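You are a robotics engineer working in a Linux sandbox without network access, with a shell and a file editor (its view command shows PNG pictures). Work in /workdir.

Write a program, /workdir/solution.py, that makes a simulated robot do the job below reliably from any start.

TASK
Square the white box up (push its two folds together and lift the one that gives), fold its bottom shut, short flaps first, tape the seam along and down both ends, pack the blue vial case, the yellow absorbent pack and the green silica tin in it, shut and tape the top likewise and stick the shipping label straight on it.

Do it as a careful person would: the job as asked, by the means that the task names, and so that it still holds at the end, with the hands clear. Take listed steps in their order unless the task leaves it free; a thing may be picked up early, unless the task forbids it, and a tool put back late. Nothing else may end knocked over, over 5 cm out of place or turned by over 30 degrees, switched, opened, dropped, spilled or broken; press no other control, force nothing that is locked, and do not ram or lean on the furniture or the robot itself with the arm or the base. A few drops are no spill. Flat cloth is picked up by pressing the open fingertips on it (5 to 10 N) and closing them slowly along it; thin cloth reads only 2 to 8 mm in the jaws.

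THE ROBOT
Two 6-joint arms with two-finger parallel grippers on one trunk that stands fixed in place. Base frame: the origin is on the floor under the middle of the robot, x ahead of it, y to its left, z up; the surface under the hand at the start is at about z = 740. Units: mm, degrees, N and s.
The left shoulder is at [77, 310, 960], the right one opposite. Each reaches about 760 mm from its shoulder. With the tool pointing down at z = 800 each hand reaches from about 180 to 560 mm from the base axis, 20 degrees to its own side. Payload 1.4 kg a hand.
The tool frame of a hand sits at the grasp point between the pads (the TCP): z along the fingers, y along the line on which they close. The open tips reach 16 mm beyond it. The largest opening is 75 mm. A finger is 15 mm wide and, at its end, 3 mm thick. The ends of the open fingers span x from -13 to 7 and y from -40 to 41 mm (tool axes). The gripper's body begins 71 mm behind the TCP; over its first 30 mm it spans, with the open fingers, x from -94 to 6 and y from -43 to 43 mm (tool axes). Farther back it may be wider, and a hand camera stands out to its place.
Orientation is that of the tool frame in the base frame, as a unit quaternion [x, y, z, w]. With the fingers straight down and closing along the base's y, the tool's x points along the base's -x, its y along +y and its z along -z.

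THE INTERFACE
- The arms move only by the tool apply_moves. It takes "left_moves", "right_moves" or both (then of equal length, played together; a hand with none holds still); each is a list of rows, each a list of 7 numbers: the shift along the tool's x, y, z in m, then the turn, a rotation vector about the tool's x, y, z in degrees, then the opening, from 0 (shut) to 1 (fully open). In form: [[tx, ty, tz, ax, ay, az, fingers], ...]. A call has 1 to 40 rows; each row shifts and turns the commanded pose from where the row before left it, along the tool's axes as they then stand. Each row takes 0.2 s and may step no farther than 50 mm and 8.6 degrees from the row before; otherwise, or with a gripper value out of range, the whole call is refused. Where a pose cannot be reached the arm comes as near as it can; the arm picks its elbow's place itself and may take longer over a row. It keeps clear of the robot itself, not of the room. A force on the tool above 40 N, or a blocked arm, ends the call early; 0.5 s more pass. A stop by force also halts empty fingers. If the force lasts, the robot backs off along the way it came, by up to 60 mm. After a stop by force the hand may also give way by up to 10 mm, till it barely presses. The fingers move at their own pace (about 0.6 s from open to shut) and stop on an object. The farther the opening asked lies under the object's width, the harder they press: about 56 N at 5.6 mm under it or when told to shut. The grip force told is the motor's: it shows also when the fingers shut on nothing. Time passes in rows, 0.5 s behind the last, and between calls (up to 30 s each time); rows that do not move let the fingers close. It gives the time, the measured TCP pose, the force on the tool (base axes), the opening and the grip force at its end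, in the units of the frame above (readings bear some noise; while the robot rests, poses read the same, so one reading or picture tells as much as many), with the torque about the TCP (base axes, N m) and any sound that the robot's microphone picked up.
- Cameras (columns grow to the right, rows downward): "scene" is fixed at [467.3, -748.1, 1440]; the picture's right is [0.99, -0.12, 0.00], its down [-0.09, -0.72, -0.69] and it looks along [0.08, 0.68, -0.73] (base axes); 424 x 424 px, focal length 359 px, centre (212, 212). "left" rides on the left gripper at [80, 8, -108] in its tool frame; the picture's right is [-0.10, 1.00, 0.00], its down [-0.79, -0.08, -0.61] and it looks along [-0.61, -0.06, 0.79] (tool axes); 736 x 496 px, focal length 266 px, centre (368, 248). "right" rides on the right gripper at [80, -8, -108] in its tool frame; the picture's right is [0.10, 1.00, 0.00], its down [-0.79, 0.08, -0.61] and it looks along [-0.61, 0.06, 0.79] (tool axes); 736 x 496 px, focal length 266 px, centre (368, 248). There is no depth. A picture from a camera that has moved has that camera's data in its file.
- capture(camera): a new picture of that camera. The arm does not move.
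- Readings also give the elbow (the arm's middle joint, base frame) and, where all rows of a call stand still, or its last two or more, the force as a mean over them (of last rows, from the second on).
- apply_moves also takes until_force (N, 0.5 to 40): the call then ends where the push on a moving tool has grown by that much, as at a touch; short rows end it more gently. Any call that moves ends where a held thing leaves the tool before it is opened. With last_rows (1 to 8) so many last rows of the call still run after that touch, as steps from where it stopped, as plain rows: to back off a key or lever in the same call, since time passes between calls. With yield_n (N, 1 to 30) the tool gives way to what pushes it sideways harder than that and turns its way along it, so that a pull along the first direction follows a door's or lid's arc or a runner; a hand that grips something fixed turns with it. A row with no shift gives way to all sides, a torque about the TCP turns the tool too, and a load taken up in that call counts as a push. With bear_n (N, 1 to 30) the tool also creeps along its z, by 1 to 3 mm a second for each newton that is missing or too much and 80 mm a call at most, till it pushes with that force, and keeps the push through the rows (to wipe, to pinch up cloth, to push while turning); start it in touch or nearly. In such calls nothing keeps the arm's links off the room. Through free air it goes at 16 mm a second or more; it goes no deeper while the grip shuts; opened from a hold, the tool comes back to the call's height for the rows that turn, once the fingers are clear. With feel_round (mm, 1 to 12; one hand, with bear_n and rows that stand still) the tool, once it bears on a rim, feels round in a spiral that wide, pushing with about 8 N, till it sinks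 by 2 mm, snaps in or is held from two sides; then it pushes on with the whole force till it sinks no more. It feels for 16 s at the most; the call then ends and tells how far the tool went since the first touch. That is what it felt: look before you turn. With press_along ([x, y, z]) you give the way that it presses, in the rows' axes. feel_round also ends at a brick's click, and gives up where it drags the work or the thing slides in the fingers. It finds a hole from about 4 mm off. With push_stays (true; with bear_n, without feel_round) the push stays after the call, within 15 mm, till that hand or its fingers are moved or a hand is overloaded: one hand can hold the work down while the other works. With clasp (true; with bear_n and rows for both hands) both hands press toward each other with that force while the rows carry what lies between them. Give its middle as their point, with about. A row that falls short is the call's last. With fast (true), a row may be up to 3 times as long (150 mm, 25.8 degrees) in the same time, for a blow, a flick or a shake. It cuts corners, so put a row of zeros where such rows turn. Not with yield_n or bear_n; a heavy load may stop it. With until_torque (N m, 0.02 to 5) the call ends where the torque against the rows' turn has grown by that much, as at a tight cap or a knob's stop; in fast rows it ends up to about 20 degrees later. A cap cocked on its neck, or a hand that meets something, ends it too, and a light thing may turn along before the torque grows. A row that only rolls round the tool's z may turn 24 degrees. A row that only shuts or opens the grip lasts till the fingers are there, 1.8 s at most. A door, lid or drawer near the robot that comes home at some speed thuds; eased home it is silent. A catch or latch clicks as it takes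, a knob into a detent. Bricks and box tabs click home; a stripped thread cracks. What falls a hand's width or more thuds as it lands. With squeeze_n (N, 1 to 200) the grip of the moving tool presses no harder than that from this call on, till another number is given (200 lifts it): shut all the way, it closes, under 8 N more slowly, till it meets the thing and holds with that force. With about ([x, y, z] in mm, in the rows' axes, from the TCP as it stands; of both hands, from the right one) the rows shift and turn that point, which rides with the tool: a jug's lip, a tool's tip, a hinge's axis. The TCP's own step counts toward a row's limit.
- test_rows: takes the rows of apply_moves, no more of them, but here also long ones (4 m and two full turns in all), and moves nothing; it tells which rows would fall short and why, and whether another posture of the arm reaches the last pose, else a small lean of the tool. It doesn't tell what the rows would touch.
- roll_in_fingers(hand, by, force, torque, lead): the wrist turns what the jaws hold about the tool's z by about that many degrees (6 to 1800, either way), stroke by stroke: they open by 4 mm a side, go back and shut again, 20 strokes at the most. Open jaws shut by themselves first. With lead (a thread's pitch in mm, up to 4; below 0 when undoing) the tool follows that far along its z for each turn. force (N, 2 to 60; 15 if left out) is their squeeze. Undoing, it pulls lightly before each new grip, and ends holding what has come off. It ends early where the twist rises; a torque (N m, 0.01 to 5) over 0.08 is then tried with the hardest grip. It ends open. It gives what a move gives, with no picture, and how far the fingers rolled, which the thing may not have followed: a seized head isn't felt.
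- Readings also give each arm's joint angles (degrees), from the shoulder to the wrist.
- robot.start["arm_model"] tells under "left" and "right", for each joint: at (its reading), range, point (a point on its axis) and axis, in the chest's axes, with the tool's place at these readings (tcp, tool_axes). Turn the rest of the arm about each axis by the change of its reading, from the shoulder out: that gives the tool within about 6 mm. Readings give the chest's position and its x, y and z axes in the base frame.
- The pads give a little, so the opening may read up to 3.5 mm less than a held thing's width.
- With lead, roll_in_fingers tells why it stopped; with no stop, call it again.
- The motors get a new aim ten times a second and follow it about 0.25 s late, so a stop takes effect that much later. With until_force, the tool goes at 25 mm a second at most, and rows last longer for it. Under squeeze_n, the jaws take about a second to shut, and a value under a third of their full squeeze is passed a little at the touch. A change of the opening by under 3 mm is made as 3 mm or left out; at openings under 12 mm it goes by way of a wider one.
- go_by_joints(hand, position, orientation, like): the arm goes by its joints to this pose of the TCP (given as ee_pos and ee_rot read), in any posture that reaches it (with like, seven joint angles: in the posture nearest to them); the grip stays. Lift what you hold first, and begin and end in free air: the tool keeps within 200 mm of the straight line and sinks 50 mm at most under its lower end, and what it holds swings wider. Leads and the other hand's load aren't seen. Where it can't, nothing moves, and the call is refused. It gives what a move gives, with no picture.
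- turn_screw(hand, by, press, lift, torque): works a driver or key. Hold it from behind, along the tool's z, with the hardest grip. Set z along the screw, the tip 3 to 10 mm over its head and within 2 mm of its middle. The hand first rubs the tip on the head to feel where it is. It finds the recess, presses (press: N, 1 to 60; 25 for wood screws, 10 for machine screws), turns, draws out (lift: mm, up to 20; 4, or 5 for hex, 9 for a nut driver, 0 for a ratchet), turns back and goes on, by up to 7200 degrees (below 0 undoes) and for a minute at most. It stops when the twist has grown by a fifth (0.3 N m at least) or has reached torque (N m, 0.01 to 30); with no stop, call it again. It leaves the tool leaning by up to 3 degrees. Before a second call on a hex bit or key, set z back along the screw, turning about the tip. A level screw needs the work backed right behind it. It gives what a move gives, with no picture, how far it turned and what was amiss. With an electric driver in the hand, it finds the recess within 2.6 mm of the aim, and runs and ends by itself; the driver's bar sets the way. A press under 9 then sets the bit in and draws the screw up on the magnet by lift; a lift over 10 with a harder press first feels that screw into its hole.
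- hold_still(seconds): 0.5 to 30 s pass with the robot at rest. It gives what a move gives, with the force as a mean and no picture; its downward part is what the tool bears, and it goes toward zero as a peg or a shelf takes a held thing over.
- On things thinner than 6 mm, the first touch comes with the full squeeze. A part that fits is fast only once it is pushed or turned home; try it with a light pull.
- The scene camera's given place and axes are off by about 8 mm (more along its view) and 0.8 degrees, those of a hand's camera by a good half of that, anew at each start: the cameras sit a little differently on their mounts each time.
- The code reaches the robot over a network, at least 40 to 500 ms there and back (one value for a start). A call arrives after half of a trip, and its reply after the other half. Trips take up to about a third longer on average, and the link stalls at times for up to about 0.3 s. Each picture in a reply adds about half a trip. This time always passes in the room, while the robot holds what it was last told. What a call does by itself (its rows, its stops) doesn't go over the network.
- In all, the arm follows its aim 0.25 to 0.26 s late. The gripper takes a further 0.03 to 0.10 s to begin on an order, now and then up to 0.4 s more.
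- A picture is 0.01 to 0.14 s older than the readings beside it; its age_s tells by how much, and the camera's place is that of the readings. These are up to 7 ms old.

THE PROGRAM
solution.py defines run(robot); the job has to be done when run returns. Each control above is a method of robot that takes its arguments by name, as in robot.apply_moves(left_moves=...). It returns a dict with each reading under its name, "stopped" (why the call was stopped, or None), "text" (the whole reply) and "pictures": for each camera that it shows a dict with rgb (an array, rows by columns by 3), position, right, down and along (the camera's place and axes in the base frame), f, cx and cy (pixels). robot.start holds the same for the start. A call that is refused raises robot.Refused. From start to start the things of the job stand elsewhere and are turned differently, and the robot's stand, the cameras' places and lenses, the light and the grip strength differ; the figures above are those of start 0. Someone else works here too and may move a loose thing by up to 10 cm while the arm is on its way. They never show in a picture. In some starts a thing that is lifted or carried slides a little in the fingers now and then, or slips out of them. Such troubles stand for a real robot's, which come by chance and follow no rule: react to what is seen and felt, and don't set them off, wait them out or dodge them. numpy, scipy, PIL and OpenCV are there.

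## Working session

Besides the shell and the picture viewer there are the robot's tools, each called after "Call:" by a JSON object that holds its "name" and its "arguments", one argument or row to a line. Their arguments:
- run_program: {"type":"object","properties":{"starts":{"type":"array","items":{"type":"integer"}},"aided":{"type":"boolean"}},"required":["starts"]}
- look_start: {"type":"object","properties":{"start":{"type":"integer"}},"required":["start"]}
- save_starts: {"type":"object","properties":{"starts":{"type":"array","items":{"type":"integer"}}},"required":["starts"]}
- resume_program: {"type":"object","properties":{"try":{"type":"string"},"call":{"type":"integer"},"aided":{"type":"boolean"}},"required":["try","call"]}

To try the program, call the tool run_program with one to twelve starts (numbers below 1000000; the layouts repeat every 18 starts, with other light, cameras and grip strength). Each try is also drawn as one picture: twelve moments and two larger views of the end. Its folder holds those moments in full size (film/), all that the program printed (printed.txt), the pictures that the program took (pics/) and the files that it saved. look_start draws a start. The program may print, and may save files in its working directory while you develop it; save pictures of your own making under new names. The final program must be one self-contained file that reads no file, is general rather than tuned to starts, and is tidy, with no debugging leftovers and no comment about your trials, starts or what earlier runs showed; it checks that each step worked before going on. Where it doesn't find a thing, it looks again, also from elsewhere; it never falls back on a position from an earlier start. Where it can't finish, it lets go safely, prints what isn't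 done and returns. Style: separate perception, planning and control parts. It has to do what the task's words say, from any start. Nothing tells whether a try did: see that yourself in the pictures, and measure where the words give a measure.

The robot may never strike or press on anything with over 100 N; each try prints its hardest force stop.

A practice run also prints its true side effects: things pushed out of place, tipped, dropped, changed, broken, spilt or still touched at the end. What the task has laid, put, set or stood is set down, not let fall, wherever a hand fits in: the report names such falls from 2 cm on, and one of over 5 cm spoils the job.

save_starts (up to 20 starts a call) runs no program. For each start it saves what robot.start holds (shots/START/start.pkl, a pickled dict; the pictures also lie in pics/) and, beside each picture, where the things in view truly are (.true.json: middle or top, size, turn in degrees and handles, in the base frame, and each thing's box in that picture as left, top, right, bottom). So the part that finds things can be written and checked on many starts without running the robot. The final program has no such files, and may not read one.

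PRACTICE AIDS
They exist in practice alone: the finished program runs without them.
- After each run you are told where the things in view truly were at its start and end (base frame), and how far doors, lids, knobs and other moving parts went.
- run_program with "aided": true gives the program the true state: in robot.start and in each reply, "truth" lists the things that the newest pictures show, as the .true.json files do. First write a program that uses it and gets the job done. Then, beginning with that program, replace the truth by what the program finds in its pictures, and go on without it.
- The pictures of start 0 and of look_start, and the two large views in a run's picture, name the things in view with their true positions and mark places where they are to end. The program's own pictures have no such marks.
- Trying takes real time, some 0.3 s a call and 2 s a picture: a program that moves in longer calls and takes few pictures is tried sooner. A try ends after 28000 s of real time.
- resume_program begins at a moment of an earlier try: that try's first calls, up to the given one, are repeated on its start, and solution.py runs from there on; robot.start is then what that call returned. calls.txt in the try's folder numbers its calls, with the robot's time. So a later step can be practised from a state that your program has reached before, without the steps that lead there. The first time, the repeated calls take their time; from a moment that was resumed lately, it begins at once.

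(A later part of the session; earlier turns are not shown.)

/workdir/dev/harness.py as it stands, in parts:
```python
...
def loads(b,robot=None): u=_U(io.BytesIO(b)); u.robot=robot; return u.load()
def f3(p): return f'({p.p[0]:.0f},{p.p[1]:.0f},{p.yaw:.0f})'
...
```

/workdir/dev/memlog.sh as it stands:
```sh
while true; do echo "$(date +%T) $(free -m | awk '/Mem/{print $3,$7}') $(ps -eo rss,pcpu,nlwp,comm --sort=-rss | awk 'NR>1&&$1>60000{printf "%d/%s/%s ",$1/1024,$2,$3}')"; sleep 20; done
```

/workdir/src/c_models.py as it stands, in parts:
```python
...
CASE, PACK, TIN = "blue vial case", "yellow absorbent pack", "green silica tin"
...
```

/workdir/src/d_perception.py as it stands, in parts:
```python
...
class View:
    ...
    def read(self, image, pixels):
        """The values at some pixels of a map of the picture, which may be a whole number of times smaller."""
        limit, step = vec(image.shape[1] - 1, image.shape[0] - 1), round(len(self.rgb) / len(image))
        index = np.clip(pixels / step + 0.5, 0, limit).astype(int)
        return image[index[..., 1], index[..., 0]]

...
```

Call:
{"name": "run_program", "arguments": {
  "starts": [0,2,3,5,6,7,9],
  "aided": true
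}}

```text
start 0: the program ran to its end; ended at 1251 s after 549 calls; force stops 0; side effects: none; picture: runs/091_start0/film.png
truly, at the start (base frame, mm): white box middle [494.0, -88.0, 742.0], turned -62.0 degrees; blue vial case middle [515.0, 113.0, 759.0], turned 126.0 degrees; white box inside top [455.0, -109.0, 818.0], turned -62.0 degrees; yellow absorbent pack middle [463.0, 281.0, 755.0], turned 157.0 degrees; green silica tin middle [442.0, -369.0, 758.0], turned -77.0 degrees; shipping label middle [638.0, 187.0, 815.0], turned -85.0 degrees; white box front bottom flap middle [416.0, -130.0, 742.0], turned to 0.0 degrees (shut 90.0, open 0.0); white box left bottom flap middle [402.0, -97.0, 748.0], turned to 0.0 degrees (shut 90.0, open 0.0); white box back bottom flap middle [487.0, -262.0, 751.0], turned to 0.0 degrees (shut 90.0, open 0.0); white box left wall middle [477.0, -57.0, 748.0], turned to 2.0 degrees (shut 90.0, open 0.0); white box back wall middle [565.0, -220.0, 751.0], turned to 178.0 degrees (shut 90.0, open 0.0); white box left top flap middle [552.0, -17.0, 748.0], turned to 0.0 degrees (shut 90.0, open 0.0); white box front top flap middle [572.0, -46.0, 742.0], turned to 0.0 degrees (shut 90.0, open 0.0); white box back top flap middle [643.0, -178.0, 751.0], turned to 0.0 degrees (shut 90.0, open 0.0)
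truly, at the end (base frame, mm): white box middle [573.0, -103.0, 792.0], turned -50.0 degrees; shipping label middle [493.0, -174.0, 845.0], turned -140.0 degrees; white box back top flap middle [484.0, -177.0, 843.0], turned to 90.3 degrees (shut 90.0, open 0.0); white box back wall middle [455.0, -201.0, 792.0], turned to 90.1 degrees (shut 90.0, open 0.0); white box left top flap middle [467.0, -95.0, 839.0], turned to 90.0 degrees (shut 90.0, open 0.0); white box left wall middle [442.0, -66.0, 792.0], turned to 89.9 degrees (shut 90.0, open 0.0); white box front top flap middle [543.0, -127.0, 843.0], turned to 90.2 degrees (shut 90.0, open 0.0); white box right top flap middle [561.0, -209.0, 839.0], turned to 90.0 degrees (shut 90.0, open 0.0); white box back bottom flap middle [484.0, -177.0, 742.0], turned to 90.0 degrees (shut 90.0, open 0.0); white box right wall middle [585.0, -238.0, 792.0], turned to 89.9 degrees (shut 90.0, open 0.0); label feeder middle [664.0, 189.0, 777.0], turned -85.0 degrees
truly, parts that move: white box front bottom flap turns from 90 (shut) to 0 (open) degrees: 0 at the start, -1.5 to 90.4 on the way, 90 at the end; white box left bottom flap turns from 90 (shut) to 0 (open) degrees: 0 at the start, 0 to 146.6 on the way, 89.7 at the end; white box back bottom flap turns from 90 (shut) to 0 (open) degrees: 0 at the start, -1.5 to 90.4 on the way, 90 at the end; white box left wall turns from 90 (shut) to 0 (open) degrees: 2 at the start, 2 to 91.6 on the way, 89.9 at the end; white box back wall turns from 90 (shut) to 0 (open) degrees: 178 at the start, 88.4 to 178 on the way, 90.1 at the end; white box left top flap turns from 90 (shut) to 0 (open) degrees: 0 at the start, -1.2 to 146.5 on the way, 90 at the end; white box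 front top flap turns from 90 (shut) to 0 (open) degrees: 0 at the start, -7.5 to 90.6 on the way, 90.2 at the end; white box back top flap turns from 90 (shut) to 0 (open) degrees: 0 at the start, 0 to 90.6 on the way, 90.3 at the end
[549] END cpu 206

start 2: the program ran to its end; ended at 1449 s after 616 calls; force stops 0; side effects: none; picture: runs/091_start2/film.png
truly, at the start (base frame, mm): white box middle [479.0, -13.0, 742.0], turned -67.0 degrees; blue vial case middle [423.0, 171.0, 759.0], turned 1.0 degrees; white box inside top [437.0, -30.0, 818.0], turned -67.0 degrees; yellow absorbent pack middle [462.0, 286.0, 755.0], turned 118.0 degrees; green silica tin middle [464.0, -350.0, 758.0], turned -80.0 degrees; shipping label middle [583.0, 311.0, 815.0], turned -76.0 degrees; white box front bottom flap middle [397.0, -47.0, 742.0], turned to 0.0 degrees (shut 90.0, open 0.0); white box left bottom flap middle [387.0, -13.0, 748.0], turned to 0.0 degrees (shut 90.0, open 0.0); white box back bottom flap middle [454.0, -185.0, 751.0], turned to 0.0 degrees (shut 90.0, open 0.0); white box right bottom flap middle [471.0, -216.0, 744.0], turned to -0.0 degrees (shut 90.0, open 0.0); white box left wall middle [465.0, 20.0, 748.0], turned to 2.0 degrees (shut 90.0, open 0.0); white box back wall middle [536.0, -151.0, 751.0], turned to 178.0 degrees (shut 90.0, open 0.0); white box right wall middle [550.0, -184.0, 744.0], turned to 2.0 degrees (shut 90.0, open 0.0); white box left top flap middle [544.0, 52.0, 748.0], turned to 0.0 degrees (shut 90.0, open 0.0); white box front top flap middle [561.0, 21.0, 742.0], turned to 0.0 degrees (shut 90.0, open 0.0); white box back top flap middle [618.0, -117.0, 751.0], turned to 0.0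 degrees (shut 90.0, open 0.0)
truly, at the end (base frame, mm): white box middle [567.0, -105.0, 792.0], turned -48.0 degrees; shipping label middle [490.0, -179.0, 845.0], turned -138.0 degrees; white box back top flap middle [481.0, -182.0, 843.0], turned to 90.3 degrees (shut 90.0, open 0.0); white box left top flap middle [461.0, -101.0, 839.0], turned to 90.0 degrees (shut 90.0, open 0.0); white box back wall middle [453.0, -208.0, 792.0], turned to 90.2 degrees (shut 90.0, open 0.0); white box left wall middle [435.0, -73.0, 792.0], turned to 89.8 degrees (shut 90.0, open 0.0); white box front top flap middle [539.0, -130.0, 843.0], turned to 90.3 degrees (shut 90.0, open 0.0); white box right top flap middle [559.0, -211.0, 839.0], turned to 90.0 degrees (shut 90.0, open 0.0); white box back bottom flap middle [481.0, -182.0, 742.0], turned to 90.0 degrees (shut 90.0, open 0.0); white box right wall middle [585.0, -239.0, 792.0], turned to 89.8 degrees (shut 90.0, open 0.0); label feeder middle [609.0, 317.0, 777.0], turned -76.0 degrees; red tape gun middle [521.0, -477.0, 769.0], turned 8.0 degrees
truly, parts that move: white box front bottom flap turns from 90 (shut) to 0 (open) degrees: 0 at the start, -1.5 to 90.4 on the way, 90 at the end; white box left bottom flap turns from 90 (shut) to 0 (open) degrees: 0 at the start, -1.6 to 152.2 on the way, 89.7 at the end; white box back bottom flap turns from 90 (shut) to 0 (open) degrees: 0 at the start, -1.5 to 90.4 on the way, 90 at the end; white box right bottom flap turns from 90 (shut) to 0 (open) degrees: -0 at the start, -0.8 to 133.4 on the way, 89.7 at the end; white box left wall turns from 90 (shut) to 0 (open) degrees: 2 at the start, 2 to 111.4 on the way, 89.8 at the end; white box back wall turns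 from 90 (shut) to 0 (open) degrees: 178 at the start, 68.6 to 178 on the way, 90.2 at the end; white box right wall turns from 90 (shut) to 0 (open) degrees: 2 at the start, 2 to 91.1 on the way, 89.8 at the end; white box left top flap turns from 90 (shut) to 0 (open) degrees: 0 at the start, -1.5 to 151.2 on the way, 90 at the end
[214] A try failed, as the left hand cannot reach [475. -62. 970.].
[323] A try failed, as a move was stopped: stopped in row 6 (left hand): the held thing left the tool; the commanded pose is now the measured one.
[345] A try failed, as a move was stopped: stopped in row 6 (left hand): the held thing left the tool; the commanded pose is now the measured one.
[391]  FAIL packing (429,69,119) body1@leave7=4 feeder/0@take1=10
[616] END cpu 233

start 3: the program ran to its end; ended at 1260 s after 547 calls; force stops 0; side effects: none; picture: runs/091_start3/film.png
truly, at the start (base frame, mm): white box middle [479.0, 126.0, 742.0], turned -80.0 degrees; blue vial case middle [466.0, 339.0, 759.0], turned 81.0 degrees; white box inside top [435.0, 118.0, 818.0], turned -80.0 degrees; yellow absorbent pack middle [543.0, 507.0, 755.0], turned -157.0 degrees; green silica tin middle [482.0, -202.0, 758.0], turned -80.0 degrees; shipping label middle [663.0, 347.0, 815.0], turned -121.0 degrees; white box back bottom flap middle [418.0, -37.0, 751.0], turned to 0.0 degrees (shut 90.0, open 0.0); white box front bottom flap middle [391.0, 111.0, 742.0], turned to 0.0 degrees (shut 90.0, open 0.0); white box left bottom flap middle [389.0, 146.0, 748.0], turned to 0.0 degrees (shut 90.0, open 0.0); white box back wall middle [505.0, -21.0, 751.0], turned to 178.0 degrees (shut 90.0, open 0.0); white box left wall middle [473.0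, 161.0, 748.0], turned to 2.0 degrees (shut 90.0, open 0.0); white box left top flap middle [556.0, 176.0, 748.0], turned to 0.0 degrees (shut 90.0, open 0.0); white box back top flap middle [593.0, -5.0, 751.0], turned to 0.0 degrees (shut 90.0, open 0.0); white box front top flap middle [566.0, 142.0, 742.0], turned to 0.0 degrees (shut 90.0, open 0.0); label feeder middle [685.0, 333.0, 777.0], turned -121.0 degrees
truly, at the end (base frame, mm): white box middle [560.0, -101.0, 792.0], turned -47.0 degrees; shipping label middle [481.0, -175.0, 845.0], turned -136.0 degrees; white box back top flap middle [475.0, -180.0, 843.0], turned to 90.3 degrees (shut 90.0, open 0.0); white box back wall middle [447.0, -206.0, 792.0], turned to 90.2 degrees (shut 90.0, open 0.0); white box left top flap middle [454.0, -99.0, 839.0], turned to 90.0 degrees (shut 90.0, open 0.0); white box left wall middle [427.0, -71.0, 792.0], turned to 89.8 degrees (shut 90.0, open 0.0); white box front top flap middle [532.0, -127.0, 843.0], turned to 90.3 degrees (shut 90.0, open 0.0); white box right top flap middle [554.0, -207.0, 839.0], turned to 90.0 degrees (shut 90.0, open 0.0); white box back bottom flap middle [475.0, -180.0, 742.0], turned to 90.0 degrees (shut 90.0, open 0.0); white box right wall middle [579.0, -235.0, 792.0], turned to 89.8 degrees (shut 90.0, open 0.0)
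truly, parts that move: white box back bottom flap turns from 90 (shut) to 0 (open) degrees: 0 at the start, -0.4 to 90.4 on the way, 90 at the end; white box front bottom flap turns from 90 (shut) to 0 (open) degrees: 0 at the start, -0.4 to 90.4 on the way, 90 at the end; white box left bottom flap turns from 90 (shut) to 0 (open) degrees: 0 at the start, 0 to 148.8 on the way, 89.7 at the end; white box back wall turns from 90 (shut) to 0 (open) degrees: 178 at the start, 65.7 to 178 on the way, 90.2 at the end; white box left wall turns from 90 (shut) to 0 (open) degrees: 2 at the start, 2 to 114.3 on the way, 89.8 at the end; white box left top flap turns from 90 (shut) to 0 (open) degrees: 0 at the start, -1.4 to 146.9 on the way, 90 at the end; white box back top flap turns from 90 (shut) to 0 (open) degrees: 0 at the start, 0 to 90.6 on the way, 90.3 at the end; white box front top flap turns from 90 (shut) to 0 (open) degrees: 0 at the start, -7.3 to 90.6 on the way, 90.3 at the end
[547] END cpu 194

start 5: the program ran to its end; ended at 1590 s after 635 calls; force stops 0; side effects: none; picture: runs/091_start5/film.png
truly, at the start (base frame, mm): blue vial case middle [534.0, 458.0, 759.0], turned 82.0 degrees; white box inside top [396.0, 45.0, 818.0], turned -107.0 degrees; yellow absorbent pack middle [338.0, 268.0, 755.0], turned 180.0 degrees; green silica tin middle [335.0, -242.0, 758.0], turned -113.0 degrees; shipping label middle [591.0, 262.0, 815.0], turned -60.0 degrees; white box back bottom flap middle [310.0, -86.0, 751.0], turned to 0.0 degrees (shut 90.0, open 0.0); white box right bottom flap middle [304.0, -120.0, 744.0], turned to -0.0 degrees (shut 90.0, open 0.0); white box front bottom flap middle [353.0, 58.0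, 742.0], turned to 0.0 degrees (shut 90.0, open 0.0); white box back wall middle [395.0, -111.0, 751.0], turned to 178.0 degrees (shut 90.0, open 0.0); white box left bottom flap middle [367.0, 90.0, 748.0], turned to 0.0 degrees (shut 90.0, open 0.0); white box left wall middle [448.0, 66.0, 748.0], turned to 2.0 degrees (shut 90.0, open 0.0); white box back top flap middle [480.0, -137.0, 751.0], turned to 0.0 degrees (shut 90.0, open 0.0); white box right top flap middle [467.0, -169.0, 744.0], turned to -0.0 degrees (shut 90.0, open 0.0); white box front top flap middle [523.0, 7.0, 742.0], turned to 0.0 degrees (shut 90.0, open 0.0); white box left top flap middle [530.0, 42.0, 748.0], turned to 0.0 degrees (shut 90.0, open 0.0); label feeder middle [614.0, 275.0, 777.0], turned -60.0 degrees
truly, at the end (base frame, mm): white box middle [568.0, -123.0, 792.0], turned -53.0 degrees; shipping label middle [483.0, -191.0, 845.0], turned -144.0 degrees; white box back top flap middle [476.0, -193.0, 843.0], turned to 90.3 degrees (shut 90.0, open 0.0); white box back wall middle [446.0, -216.0, 792.0], turned to 90.4 degrees (shut 90.0, open 0.0); white box left top flap middle [463.0, -111.0, 839.0], turned to 90.0 degrees (shut 90.0, open 0.0); white box left wall middle [440.0, -80.0, 792.0], turned to 89.6 degrees (shut 90.0, open 0.0); white box front top flap middle [538.0, -146.0, 843.0], turned to 90.3 degrees (shut 90.0, open 0.0); white box right top flap middle [551.0, -229.0, 839.0], turned to 90.0 degrees (shut 90.0, open 0.0); white box back bottom flap middle [476.0, -193.0, 742.0], turned to 90.0 degrees (shut 90.0, open 0.0); white box right wall middle [574.0, -259.0, 792.0], turned to 89.6 degrees (shut 90.0, open 0.0); label feeder middle [614.0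, 275.0, 777.0], turned -60.0 degrees; red tape gun middle [569.0, -344.0, 769.0], turned 16.0 degrees
truly, parts that move: white box back bottom flap turns from 90 (shut) to 0 (open) degrees: 0 at the start, 0 to 90.4 on the way, 90 at the end; white box right bottom flap turns from 90 (shut) to 0 (open) degrees: -0 at the start, -1.4 to 133.8 on the way, 89.7 at the end; white box front bottom flap turns from 90 (shut) to 0 (open) degrees: 0 at the start, 0 to 90.4 on the way, 90 at the end; white box back wall turns from 90 (shut) to 0 (open) degrees: 178 at the start, 65.9 to 178 on the way, 90.4 at the end; white box left bottom flap turns from 90 (shut) to 0 (open) degrees: 0 at the start, -0.6 to 150.9 on the way, 89.7 at the end; white box left wall turns from 90 (shut) to 0 (open) degrees: 2 at the start, 2 to 114.1 on the way, 89.6 at the end; white box back top flap turns from 90 (shut) to 0 (open) degrees: 0 at the start, 0 to 90.5 on the way, 90.3 at the end; white box right top flap turns from 90 (shut) to 0 (open) degrees: -0 at the start, -0.5 to 133.9 on the way, 90 at the end
[259] A try failed, as an arm fell short of its aim.
[405] A try failed, as a move was stopped: stopped in row 6 (left hand): the held thing left the tool; the commanded pose is now the measured one.
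[635] END cpu 255

start 6: the program ran to its end; ended at 1233 s after 537 calls; force stops 0; side effects: none; picture: runs/091_start6/film.png
truly, at the start (base frame, mm): blue vial case middle [594.0, 175.0, 759.0], turned -166.0 degrees; white box inside top [400.0, 25.0, 818.0], turned -90.0 degrees; yellow absorbent pack middle [339.0, 218.0, 755.0], turned 116.0 degrees; green silica tin middle [350.0, -315.0, 758.0], turned -90.0 degrees; shipping label middle [565.0, 290.0, 815.0], turned -90.0 degrees; white box back bottom flap middle [356.0, -125.0, 751.0], turned to 0.0 degrees (shut 90.0, open 0.0); white box back wall middle [445.0, -125.0, 751.0], turned to 178.0 degrees (shut 90.0, open 0.0); white box right wall middle [445.0, -160.0, 744.0], turned to 2.0 degrees (shut 90.0, open 0.0); white box front bottom flap middle [356.0, 25.0, 742.0], turned to 0.0 degrees (shut 90.0, open 0.0); white box left bottom flap middle [360.0, 60.0, 748.0], turned to 0.0 degrees (shut 90.0, open 0.0); white box back top flap middle [534.0, -125.0, 751.0], turned to 0.0 degrees (shut 90.0, open 0.0); white box left wall middle [445.0, 60.0, 748.0], turned to 2.0 degrees (shut 90.0, open 0.0); white box front top flap middle [534.0, 25.0, 742.0], turned to 0.0 degrees (shut 90.0, open 0.0); white box left top flap middle [530.0, 60.0, 748.0], turned to 0.0 degrees (shut 90.0, open 0.0); red tape gun middle [479.0, -396.0, 769.0], turned 10.0 degrees; label feeder middle [591.0, 290.0, 777.0], turned -90.0 degrees
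truly, at the end (base frame, mm): white box middle [563.0, -102.0, 792.0], turned -49.0 degrees; shipping label middle [482.0, -170.0, 845.0], turned -139.0 degrees; white box back top flap middle [476.0, -178.0, 843.0], turned to 90.3 degrees (shut 90.0, open 0.0); white box back wall middle [447.0, -203.0, 792.0], turned to 90.6 degrees (shut 90.0, open 0.0); white box left top flap middle [457.0, -96.0, 839.0], turned to 90.0 degrees (shut 90.0, open 0.0); white box left wall middle [432.0, -68.0, 792.0], turned to 89.4 degrees (shut 90.0, open 0.0); white box front top flap middle [534.0, -126.0, 843.0], turned to 90.3 degrees (shut 90.0, open 0.0); white box right top flap middle [553.0, -208.0, 839.0], turned to 90.0 degrees (shut 90.0, open 0.0); white box right wall middle [578.0, -237.0, 792.0], turned to 89.4 degrees (shut 90.0, open 0.0); red tape gun middle [478.0, -402.0, 769.0], turned 10.0 degrees; label feeder middle [591.0, 290.0, 777.0], turned -90.0 degrees
truly, parts that move: white box back bottom flap turns from 90 (shut) to 0 (open) degrees: 0 at the start, -1.4 to 90.4 on the way, 90 at the end; white box back wall turns from 90 (shut) to 0 (open) degrees: 178 at the start, 66.8 to 178 on the way, 90.6 at the end; white box right wall turns from 90 (shut) to 0 (open) degrees: 2 at the start, 2 to 90.7 on the way, 89.4 at the end; white box front bottom flap turns from 90 (shut) to 0 (open) degrees: 0 at the start, -1.4 to 90.4 on the way, 90 at the end; white box left bottom flap turns from 90 (shut) to 0 (open) degrees: 0 at the start, -0.4 to 151.5 on the way, 89.7 at the end; white box back top flap turns from 90 (shut) to 0 (open) degrees: 0 at the start, 0 to 90.6 on the way, 90.3 at the end; white box left wall turns from 90 (shut) to 0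 (open) degrees: 2 at the start, 2 to 113.2 on the way, 89.4 at the end; white box front top flap turns from 90 (shut) to 0 (open) degrees: 0 at the start, -6.8 to 90.6 on the way, 90.3 at the end
[537] END cpu 195

start 7: the program ran to its end; ended at 1225 s after 450 calls; force stops 0; side effects: parcel back bottom is still touched; parcel front bottom is still touched; parcel gun is still touched; picture: runs/091_start7/film.png
truly, at the start (base frame, mm): white box middle [489.0, 38.0, 742.0], turned -109.0 degrees; blue vial case middle [489.0, 252.0, 759.0], turned 105.0 degrees; white box inside top [446.0, 53.0, 818.0], turned -109.0 degrees; yellow absorbent pack middle [377.0, 250.0, 755.0], turned -12.0 degrees; green silica tin middle [418.0, -256.0, 758.0], turned -96.0 degrees; shipping label middle [611.0, 263.0, 815.0], turned -80.0 degrees; white box back bottom flap middle [356.0, -75.0, 751.0], turned to 0.0 degrees (shut 90.0, open 0.0); white box right bottom flap middle [348.0, -109.0, 744.0], turned to -0.0 degrees (shut 90.0, open 0.0); white box front bottom flap middle [405.0, 67.0, 742.0], turned to 0.0 degrees (shut 90.0, open 0.0); white box back wall middle [440.0, -104.0, 751.0], turned to 178.0 degrees (shut 90.0, open 0.0); white box left bottom flap middle [420.0, 99.0, 748.0], turned to 0.0 degrees (shut 90.0, open 0.0); white box left wall middle [500.0, 71.0, 748.0], turned to 2.0 degrees (shut 90.0, open 0.0); white box back top flap middle [524.0, -133.0, 751.0], turned to 0.0 degrees (shut 90.0, open 0.0); white box front top flap middle [573.0, 9.0, 742.0], turned to 0.0 degrees (shut 90.0, open 0.0); white box left top flap middle [580.0, 44.0, 748.0], turned to 0.0 degrees (shut 90.0, open 0.0); label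 feeder middle [636.0, 268.0, 777.0], turned -80.0 degrees
truly, at the end (base frame, mm): white box middle [428.0, -205.0, 866.0], turned -52.0 degrees; blue vial case middle [489.0, 252.0, 759.0], turned 105.0 degrees; white box inside top [489.0, -157.0, 911.0], turned -52.0 degrees; yellow absorbent pack middle [377.0, 250.0, 755.0], turned -12.0 degrees; green silica tin middle [362.0, -311.0, 758.0], turned -95.0 degrees; shipping label middle [611.0, 263.0, 815.0], turned -80.0 degrees; white box left bottom flap middle [443.0, -101.0, 913.0], turned to 90.0 degrees (shut 90.0, open 0.0); white box left wall middle [420.0, -71.0, 866.0], turned to 88.9 degrees (shut 90.0, open 0.0); red tape gun middle [537.0, -228.0, 1074.0], turned -33.0 degrees; white box front bottom flap middle [458.0, -181.0, 917.0], turned to 90.3 degrees (shut 90.0, open 0.0); white box back bottom flap middle [521.0, -136.0, 917.0], turned to 90.3 degrees (shut 90.0, open 0.0); white box back wall middle [551.0, -112.0, 866.0], turned to 91.1 degrees (shut 90.0, open 0.0); white box left top flap middle [420.0, -71.0, 781.0], turned to -0.0 degrees (shut 90.0, open 0.0); white box front top flap middle [429.0, -205.0, 778.0], turned to 0.6 degrees (shut 90.0, open 0.0); white box back top flap middle [550.0, -112.0, 778.0], turned to 0.9 degrees (shut 90.0, open 0.0); box leaflet middle [836.0, 61.0, 873.0], turned -93.0 degrees
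truly, parts that move: white box back bottom flap turns from 90 (shut) to 0 (open) degrees: 0 at the start, -0.7 to 90.4 on the way, 90.3 at the end; white box right bottom flap turns from 90 (shut) to 0 (open) degrees: -0 at the start, -0 to 133.5 on the way, 90.2 at the end; white box front bottom flap turns from 90 (shut) to 0 (open) degrees: 0 at the start, -1.2 to 90.4 on the way, 90.3 at the end; white box back wall turns from 90 (shut) to 0 (open) degrees: 178 at the start, 67.8 to 178 on the way, 91.1 at the end; white box left bottom flap turns from 90 (shut) to 0 (open) degrees: 0 at the start, -0.5 to 154.8 on the way, 90 at the end; white box left wall turns from 90 (shut) to 0 (open) degrees: 2 at the start, 2 to 112.2 on the way, 88.9 at the end; white box back top flap turns from 90 (shut) to 0 (open) degrees: 0 at the start, 0 to 9.5 on the way, 0.9 at the end; white box front top flap turns from 90 (shut) to 0 (open) degrees: 0 at the start, -7.2 to 1.5 on the way, 0.6 at the end
[36] A try failed, as the green silica tin is not in the fingers.
[317] A try failed, as the left hand cannot reach [465. -71. 970.].
[351] A try failed, as an arm fell short of its aim.
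[386] A try failed, as an arm fell short of its aim.
[421] A try failed, as an arm fell short of its aim.
[450] A try failed, as the left hand cannot reach [464. -82. 970.].
[450] ERR Trouble('5 tries in a row failed') ['persist:2356']

start 9: the program ran to its end; ended at 864 s after 384 calls; force stops 0; side effects: none; picture: runs/091_start9/film.png
truly, at the start (base frame, mm): white box middle [469.0, -30.0, 742.0], turned -100.0 degrees; blue vial case middle [522.0, 163.0, 759.0], turned -77.0 degrees; white box inside top [425.0, -23.0, 818.0], turned -100.0 degrees; yellow absorbent pack middle [420.0, 164.0, 755.0], turned -8.0 degrees; green silica tin middle [500.0, -321.0, 758.0], turned -121.0 degrees; shipping label middle [586.0, 293.0, 815.0], turned -76.0 degrees; white box back bottom flap middle [356.0, -163.0, 751.0], turned to 0.0 degrees (shut 90.0, open 0.0); white box front bottom flap middle [382.0, -15.0, 742.0], turned to 0.0 degrees (shut 90.0, open 0.0); white box back wall middle [444.0, -178.0, 751.0], turned to 178.0 degrees (shut 90.0, open 0.0); white box left bottom flap middle [392.0, 19.0, 748.0], turned to 0.0 degrees (shut 90.0, open 0.0); white box left wall middle [475.0, 4.0, 748.0], turned to 2.0 degrees (shut 90.0, open 0.0); white box back top flap middle [531.0, -193.0, 751.0], turned to 0.0 degrees (shut 90.0, open 0.0); white box front top flap middle [557.0, -46.0, 742.0], turned to 0.0 degrees (shut 90.0, open 0.0); white box left top flap middle [559.0, -10.0, 748.0], turned to 0.0 degrees (shut 90.0, open 0.0)
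truly, at the end (base frame, mm): white box middle [473.0, -3.0, 792.0], turned -89.0 degrees; blue vial case middle [603.0, 169.0, 759.0], turned -78.0 degrees; white box inside top [396.0, -4.0, 748.0], turned -89.0 degrees; yellow absorbent pack middle [418.0, 460.0, 755.0], turned -9.0 degrees; green silica tin middle [363.0, -451.0, 758.0], turned -148.0 degrees; shipping label middle [586.0, 293.0, 815.0], turned -76.0 degrees; white box right top flap middle [398.0, -118.0, 877.0], turned to 0.7 degrees (shut 90.0, open 0.0); white box left top flap middle [395.0, 106.0, 877.0], turned to -0.5 degrees (shut 90.0, open 0.0); white box back top flap middle [320.0, -9.0, 881.0], turned to 1.3 degrees (shut 90.0, open 0.0); white box right wall middle [398.0, -118.0, 792.0], turned to 88.0 degrees (shut 90.0, open 0.0); white box left wall middle [395.0, 106.0, 792.0], turned to 88.0 degrees (shut 90.0, open 0.0); white box back wall middle [320.0, -9.0, 792.0], turned to 92.0 degrees (shut 90.0, open 0.0); white box front top flap middle [473.0, -3.0, 881.0], turned to 0.4 degrees (shut 90.0, open 0.0); white box right bottom flap middle [396.0, -80.0, 746.0], turned to 89.9 degrees (shut 90.0, open 0.0); white box front bottom flap middle [435.0, -3.0, 742.0], turned to 90.2 degrees (shut 90.0, open 0.0); red tape gun middle [518.0, -438.0, 769.0], turned 64.0 degrees
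truly, parts that move: white box back bottom flap turns from 90 (shut) to 0 (open) degrees: 0 at the start, -1.5 to 90.4 on the way, 90.2 at the end; white box front bottom flap turns from 90 (shut) to 0 (open) degrees: 0 at the start, -1.3 to 90.4 on the way, 90.2 at the end; white box back wall turns from 90 (shut) to 0 (open) degrees: 178 at the start, 67.2 to 178 on the way, 92 at the end; white box left bottom flap turns from 90 (shut) to 0 (open) degrees: 0 at the start, -1.2 to 153.6 on the way, 89.9 at the end; white box left wall turns from 90 (shut) to 0 (open) degrees: 2 at the start, 2 to 112.8 on the way, 88 at the end; white box back top flap turns from 90 (shut) to 0 (open) degrees: 0 at the start, 0 to 5.3 on the way, 1.3 at the end; white box front top flap turns from 90 (shut) to 0 (open) degrees: 0 at the start, -5.2 to 0.7 on the way, 0.4 at the end; white box left top flap turns from 90 (shut) to 0 (open) degrees: 0 at the start, -1.3 to 0.3 on the way, -0.5 at the end
[36] A try failed, as the blue vial case is not in the fingers.
[344]  FAIL packing (426,111,72) marg1@lift2=17 body1@lower6=13 feeder/0@take1=17
[344]  FAIL setting_aside (618,161,-79) marg1@ready0=10 feeder/0@take1=20
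[344] A try failed, as there is no room to work on the blue vial case.
[354]  FAIL packing (426,111,72) marg1@lift2=17 body1@lower6=13 feeder/0@take1=17
[354]  FAIL setting_aside (618,161,-79) marg1@ready0=10 feeder/0@take1=20
[354] A try failed, as there is no room to work on the blue vial case.
[364]  FAIL packing (426,111,72) marg1@lift2=17 body1@lower6=13 feeder/0@take1=17
[364]  FAIL setting_aside (618,161,-79) marg1@ready0=10 feeder/0@take1=20
[364] A try failed, as there is no room to work on the blue vial case.
[374]  FAIL packing (426,111,72) marg1@lift2=17 body1@lower6=13 feeder/0@take1=17
[374]  FAIL setting_aside (618,161,-79) marg1@ready0=10 feeder/0@take1=20
[374] A try failed, as there is no room to work on the blue vial case.
[384]  FAIL packing (426,111,72) marg1@lift2=17 body1@lower6=13 feeder/0@take1=17
[384]  FAIL setting_aside (618,161,-79) marg1@ready0=10 feeder/0@take1=20
[384] A try failed, as there is no room to work on the blue vial case.
[384] ERR Trouble('5 tries in a row failed') ['persist:2356']
```

```bash
cd /workdir; sort -k2 -n -r /tmp/mem.log | head -2; sed -n '60p;100p' /tmp/mem.log; echo; sed -n 1,22p runs/091_start9/log.txt | cut -c1-170; echo; sed -n 1,16p runs/091_start7/log.txt | cut -c1-170; grep -n -B12 -A6 "A try failed, as the left hand cannot" runs/091_start7/log.txt | head -40| cut -c1-200
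```

```text
bash: line 374: setsid: command not found

== 0 call 0 t=0
   find the things
== 1 call 29 t=47
   square the box up
 opening  w2.8 1s ['case', 'pack'] 
 setting_aside  w0.0 0s  
A try failed, as the blue vial case is not in the fingers.
== r36 call 36 t=78
  [46] l case (614,161,-80) T (603,169,-78) z759 1s
  [46] at box (464,-112,-10) T (456,-104,-10) 0s
 opening  w2.9 1s ['pack'] 
 setting_aside  w0.0 0s  
  [50] t pack (430,156,-10) T (420,164,-8) z755 0s
  [61] t pack (432,456,-10) T (418,460,-9) z755 0s
 opening  w2.9 0s  
  [65] at box (465,-113,-11) T (456,-104,-10) 0s
  [82] box (478,-59,79) tip90 lean6 [0,0,0,0] T (469,-50,81) z818 tip90 wall82  3s
== 2 call 82 t=169
   stand the box on end
 standing_up ->(529,-34,91) w4.2 9s  fing1@take2=4 fing2@take2=4
 shifting  w0.4 0s  
  [86] box (481,-59,79) tip90 lean7 [0,0,0,0] T (469,-50,81) z818 tip90 wall82  1s

== 0 call 0 t=0
   find the things
== 1 call 29 t=52
   square the box up
 opening ->(479,-80,5) w2.9 13s [' tin'] 
 setting_aside  w0.0 0s  
A try failed, as the green silica tin is not in the fingers.
== r36 call 36 t=97
  [46] ca tin (366,-305,14) T (362,-311,-95) z758 0s
  [46] at box (462,-22,-18) T (465,-33,-19) 0s
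 opening ->(496,-76,1) w2.9 5s  
 dragging  w1.5 0s  
  [50] at box (463,-21,-17) T (465,-33,-19) 1s
  [57] at box (492,-64,-1) T (491,-77,-3) 1s
 opening ->(495,-76,1) w2.9 2s  
 dragging  w1.4 0s  
98- shifting  w0.0 0s  
99-  [294] box (489,-144,131) tip0 lean3 [90,90,90,89] T (488,-156,128) z866 tip180 wall89 bb48 rb88 fb46 lb88 3s
100-  [301] box (491,-147,130) tip0 lean2 [90,90,90,89] T (488,-158,127) z866 tip180 wall89 bb48 rb88 fb46 lb88 3s
101- taping  w5.0 6s  arms@finish25=5 xtures/0@finish24=4
102- taking_gun  w0.0 0s  
103-  [305] ca tin (366,-306,13) T (362,-311,-95) z758 0s
104-  [305] pe gun (520,-420,62) T (514,-430,61) z769 0s
105- taping  w5.0 7s  arms@finish25=5 xtures/0@finish24=4
106-  [312] box (491,-153,128) tip0 lean2 [90,90,94,43] T (488,-158,127) z866 tip180 wall89 bb48 rb88 fb46 lb88 2s
107-  [315] heard rip stopped None
108-  [316] heard rip stopped None
109-  [317] heard rip, rip stopped None
110:A try failed, as the left hand cannot reach [465. -71. 970.].
111-== r317 call 317 t=737
112-  [322] heard snap stopped None
113-  [329] box (490,-146,130) tip0 lean1 [90,90,90,90] T (488,-158,128) z866 tip180 wall89 bb90 rb90 fb90 lb90 2s
114- taping  w5.2 7s  arms@finish24=5 held@finish21=5 xtures/0@finish24=4
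115- taking_gun  w0.0 0s  
116-  [333] pe gun (519,-419,62) T (513,-429,61) z769 1s
--
158-== r421 call 421 t=1127
159-  [424] TEXT left hand out of reach, approached as far as the arm can: row 1 (row 1: the arm can't take that pose from this posture; short by 0.0 mm and 4.0 degrees)
160-  [427] heard snap stopped None
161-  [434] box (491,-146,130) tip0 lean1 [90,90,94,84] T (490,-158,127) z866 tip180 wall91 bb90 fb90 lb90 2s
162- taping  w5.6 7s  arms@finish24=5 held@finish21=6 xtures/0@finish25=4
163- taking_gun  w0.0 0s  
164-  [438] pe gun (516,-418,63) T (510,-428,61) z769 1s
165- taping  w5.6 6s  marg2@brace15=4 arms@finish25=6 xtures/0@finish25=4
166-  [445] box (493,-153,127) tip0 lean-1 [90,90,89,88] T (490,-158,127) z866 tip180 wall91 bb90 fb90 lb90 3s
167-  [448] heard rip stopped None
168-  [449] heard rip, rip stopped None
169-  [450] heard rip, rip stopped None
170:A try failed, as the left hand cannot reach [464. -82. 970.].
171-ERR Trouble('5 tries in a row failed') ['persist:2356']
172-== err call 450 t=1225
```

View /workdir/runs/091_start7/film.png

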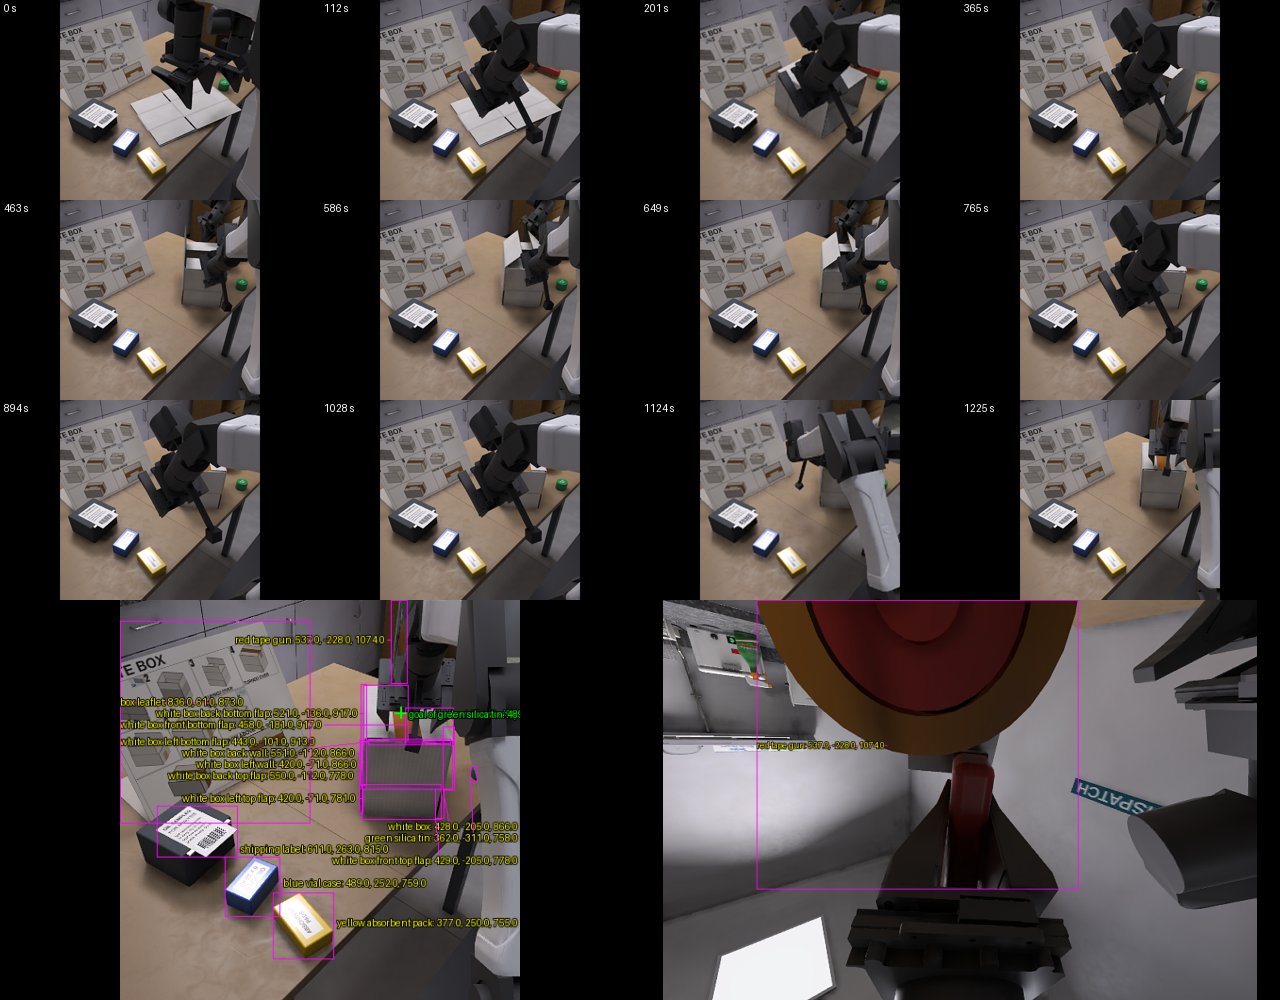

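```bash
cd /workdir; nohup bash dev/memlog.sh > /tmp/mem.log 2>&1 &
cd /workdir; grep -h -B7 -A7 "A try failed" runs/091_start2/log.txt | cut -c1-190 | sed -n 1,62p; echo ....; grep -h -B4 -A8 "A try failed" runs/091_start5/log.txt | cut -c1-190; python - <<'E'
exec(open('/workdir/dev/lib.py').read())
for r,name in (('091_start9',CASE),('091_start7',TIN)):
    for f in sorted(glob.glob(f'/workdir/runs/{r}/look*.pkl'))[:2]:
        o=loads(open(f,'rb').read()); print(r,o['n'],o['truth'][name]['centre'],o['truth'][name]['n'],f3(o['things'][name].place))
E
grep -E "^3[0-9] " runs/091_start9/moves.txt | cut -c1-220
```

```text
 taking_gun  w0.0 0s  
  [202] pe gun (534,-426,61) T (545,-412,63) z769 0s
 taping  w4.0 3s  arms@finish25=3 xtures/0@finish24=4
  [209] box (494,-143,130) tip0 lean-0 [90,90,49,42] T (496,-128,131) z866 tip180 wall90 lb87 fb47 bb47 rb87 2s
  [212] heard rip, rip stopped None
  [213] heard rip, rip, rip stopped None
  [214] heard rip, rip stopped None
A try failed, as the left hand cannot reach [475. -62. 970.].
== r214 call 214 t=524
  [219] heard snap stopped None
  [226] box (495,-140,131) tip0 lean1 [90,90,88,87] T (496,-128,131) z866 tip180 wall90 lb90 fb90 bb90 rb90 2s
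 taping  w4.8 5s  arms@finish24=4 held@finish21=5 xtures/0@finish24=4
 taking_gun  w0.0 0s  
  [230] pe gun (543,-416,63) T (555,-403,64) z769 0s
 taping  w3.9 2s  arms@finish25=4 xtures/0@finish24=4
--
  [313] box (406,-14,91) tip0 lean0 [0,0,0,0] T (406,-4,93) z792 tip0 wall90 lb90 fb90 rb90 1s
== 6 call 313 t=794
   pack the blue vial case
 packing  w0.2 0s  
  [317] t pack (467,273,-64) T (462,286,118) z755 0s
  [317] l case (428,456,36) T (417,465,38) z759 0s
  [322] heard None stopped stopped in row 6 (left hand): the held thing left the tool; the commanded pose is now the measured one
A try failed, as a move was stopped: stopped in row 6 (left hand): the held thing left the tool; the commanded pose is now the measured one.
== r323 call 323 t=811
  [333] box (404,-14,91) tip0 lean0 [0,0,0,0] T (406,-4,93) z792 tip0 wall90 lb90 fb90 bb90 rb90 1s
  [336] l case (473,416,36) T (463,427,37) z759 0s
 packing  w0.2 0s  
  [340] t pack NOT FOUND, guess (467,273,-64) T (462,286,118) z755 1s
  [340] l case (473,417,36) T (463,427,37) z759 0s
  [344] heard None stopped stopped in row 6 (left hand): the held thing left the tool; the commanded pose is now the measured one
A try failed, as a move was stopped: stopped in row 6 (left hand): the held thing left the tool; the commanded pose is now the measured one.
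== r345 call 345 t=838
  [355] box (405,-14,91) tip0 lean0 [0,0,0,0] T (406,-4,93) z792 tip0 wall90 lb90 fb90 bb90 rb90 1s
  [358] l case (480,422,41) T (468,433,43) z759 0s
 packing  w0.2 0s  
  [362] t pack NOT FOUND, guess (467,273,-64) T (462,286,118) z755 0s
  [362] l case (479,424,41) T (468,433,43) z759 0s
  [370] box (408,-11,91) tip0 lean0 [0,0,0,0] T (406,-4,93) z792 tip0 wall90 lb90 fb90 bb90 rb90 1s
....
  [242] pe gun (517,-418,62) T (516,-426,61) z769 0s
 taping  w4.7 4s  arms@finish24=4 held@finish21=5 xtures/0@finish24=5
  [249] box (489,-149,130) tip0 lean1 [90,90,48,43] T (492,-158,128) z866 tip180 wall88 bb48 lb88 rb88 fb46 2s
  [258] TEXT right hand out of reach, approached as far as the arm can: row 39 (row 39: the arm would meet the other arm; short by 3.0 mm and 1.0 degrees)
A try failed, as an arm fell short of its aim.
== r259 call 259 t=634
  [272] box (490,-147,130) tip0 lean1 [90,90,51,53] T (492,-159,128) z866 tip180 wall89 bb53 lb88 rb88 fb53 2s
 taping  w4.7 7s  arms@finish24=4 held@finish21=5 xtures/0@finish24=4
 taking_gun  w0.0 0s  
  [276] pe gun (527,-409,61) T (525,-419,60) z769 0s
 taping  w4.7 3s  arms@finish24=4 held@finish21=5 xtures/0@finish24=4
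  [283] box (493,-146,130) tip0 lean1 [90,90,51,55] T (492,-159,128) z866 tip180 wall89 bb53 lb88 rb88 fb53 3s
  [286] heard rip stopped None
--
  [395] t pack (397,286,0) T (406,276,179) z755 0s
 packing  w0.9 0s  
  [399] t pack (396,287,1) T (406,276,179) z755 0s
  [404] heard None stopped stopped in row 6 (left hand): the held thing left the tool; the commanded pose is now the measured one
A try failed, as a move was stopped: stopped in row 6 (left hand): the held thing left the tool; the commanded pose is now the measured one.
== r405 call 405 t=1006
  [415] box (425,88,116) tip0 lean0 [0,0,0,0] T (432,78,115) z792 tip0 wall89 bb90 lb90 rb90 1s
  [418] t pack (480,404,54) T (493,394,-127) z755 0s
 packing  w2.1 0s  
  [422] t pack (477,406,55) T (493,394,-127) z755 0s
  [430] box (425,86,115) tip0 lean0 [0,0,0,0] T (432,78,115) z792 tip0 wall89 bb90 rb90 fb90 1s
 peering  w0.0 0s  
  [438] box (422,88,116) tip0 lean0 [0,0,0,0] T (430,78,115) z792 tip0 wall89 bb90 rb90 fb90 1s
091_start9 33 [581.0, 167.0, 759.0] 33 (534,155,-78)
091_start9 46 [603.0, 169.0, 759.0] 46 (548,151,-78)
091_start7 33 [418.0, -256.0, 758.0] 33 (423,-247,-0)
091_start7 46 [362.0, -311.0, 758.0] 46 (422,-247,-0)
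30 prepare 14r | l at [532 168 827] off [-1.9 -0.5 1.3] 0d ask [0 0 0] push [0 0 -2] F [-2 1 0] w 75.1 | r at [319 -222 984] off [-1.2 0.5 -0.2] 0d ask [0 0 0] push [0 0 0] F [1 -1 1] w 75.1
34 prepare 2r | l at [545 163 827] off [-1.1 -0.1 0.9] 0d ask [0 0 0] push [0 0 -1] F [-6 2 0] w 75.1 | r at [319 -222 984] off [-1.2 0.5 -0.2] 0d ask [0 0 0] push [0 0 0] F [2 -1 0] w 75.1
35 pick_up 8r | l at [549 147 753] off [-2.1 -0.1 1.2] 0d ask [0 0 0] push [0 0 -1] F [-5 2 2] w 75.1
36 pick_up 2r | l at [549 147 753] off [-0.5 -1.3 0.9] 0d ask [0 0 0] push [0 0 -1] F [1 0 1] w 0.0
39 withdraw 2r | l at [548 146 754] off [-0.5 0.2 -0.4] 0d ask [0 0 0] push [0 0 0] F [2 -1 -1] w 14.0
```

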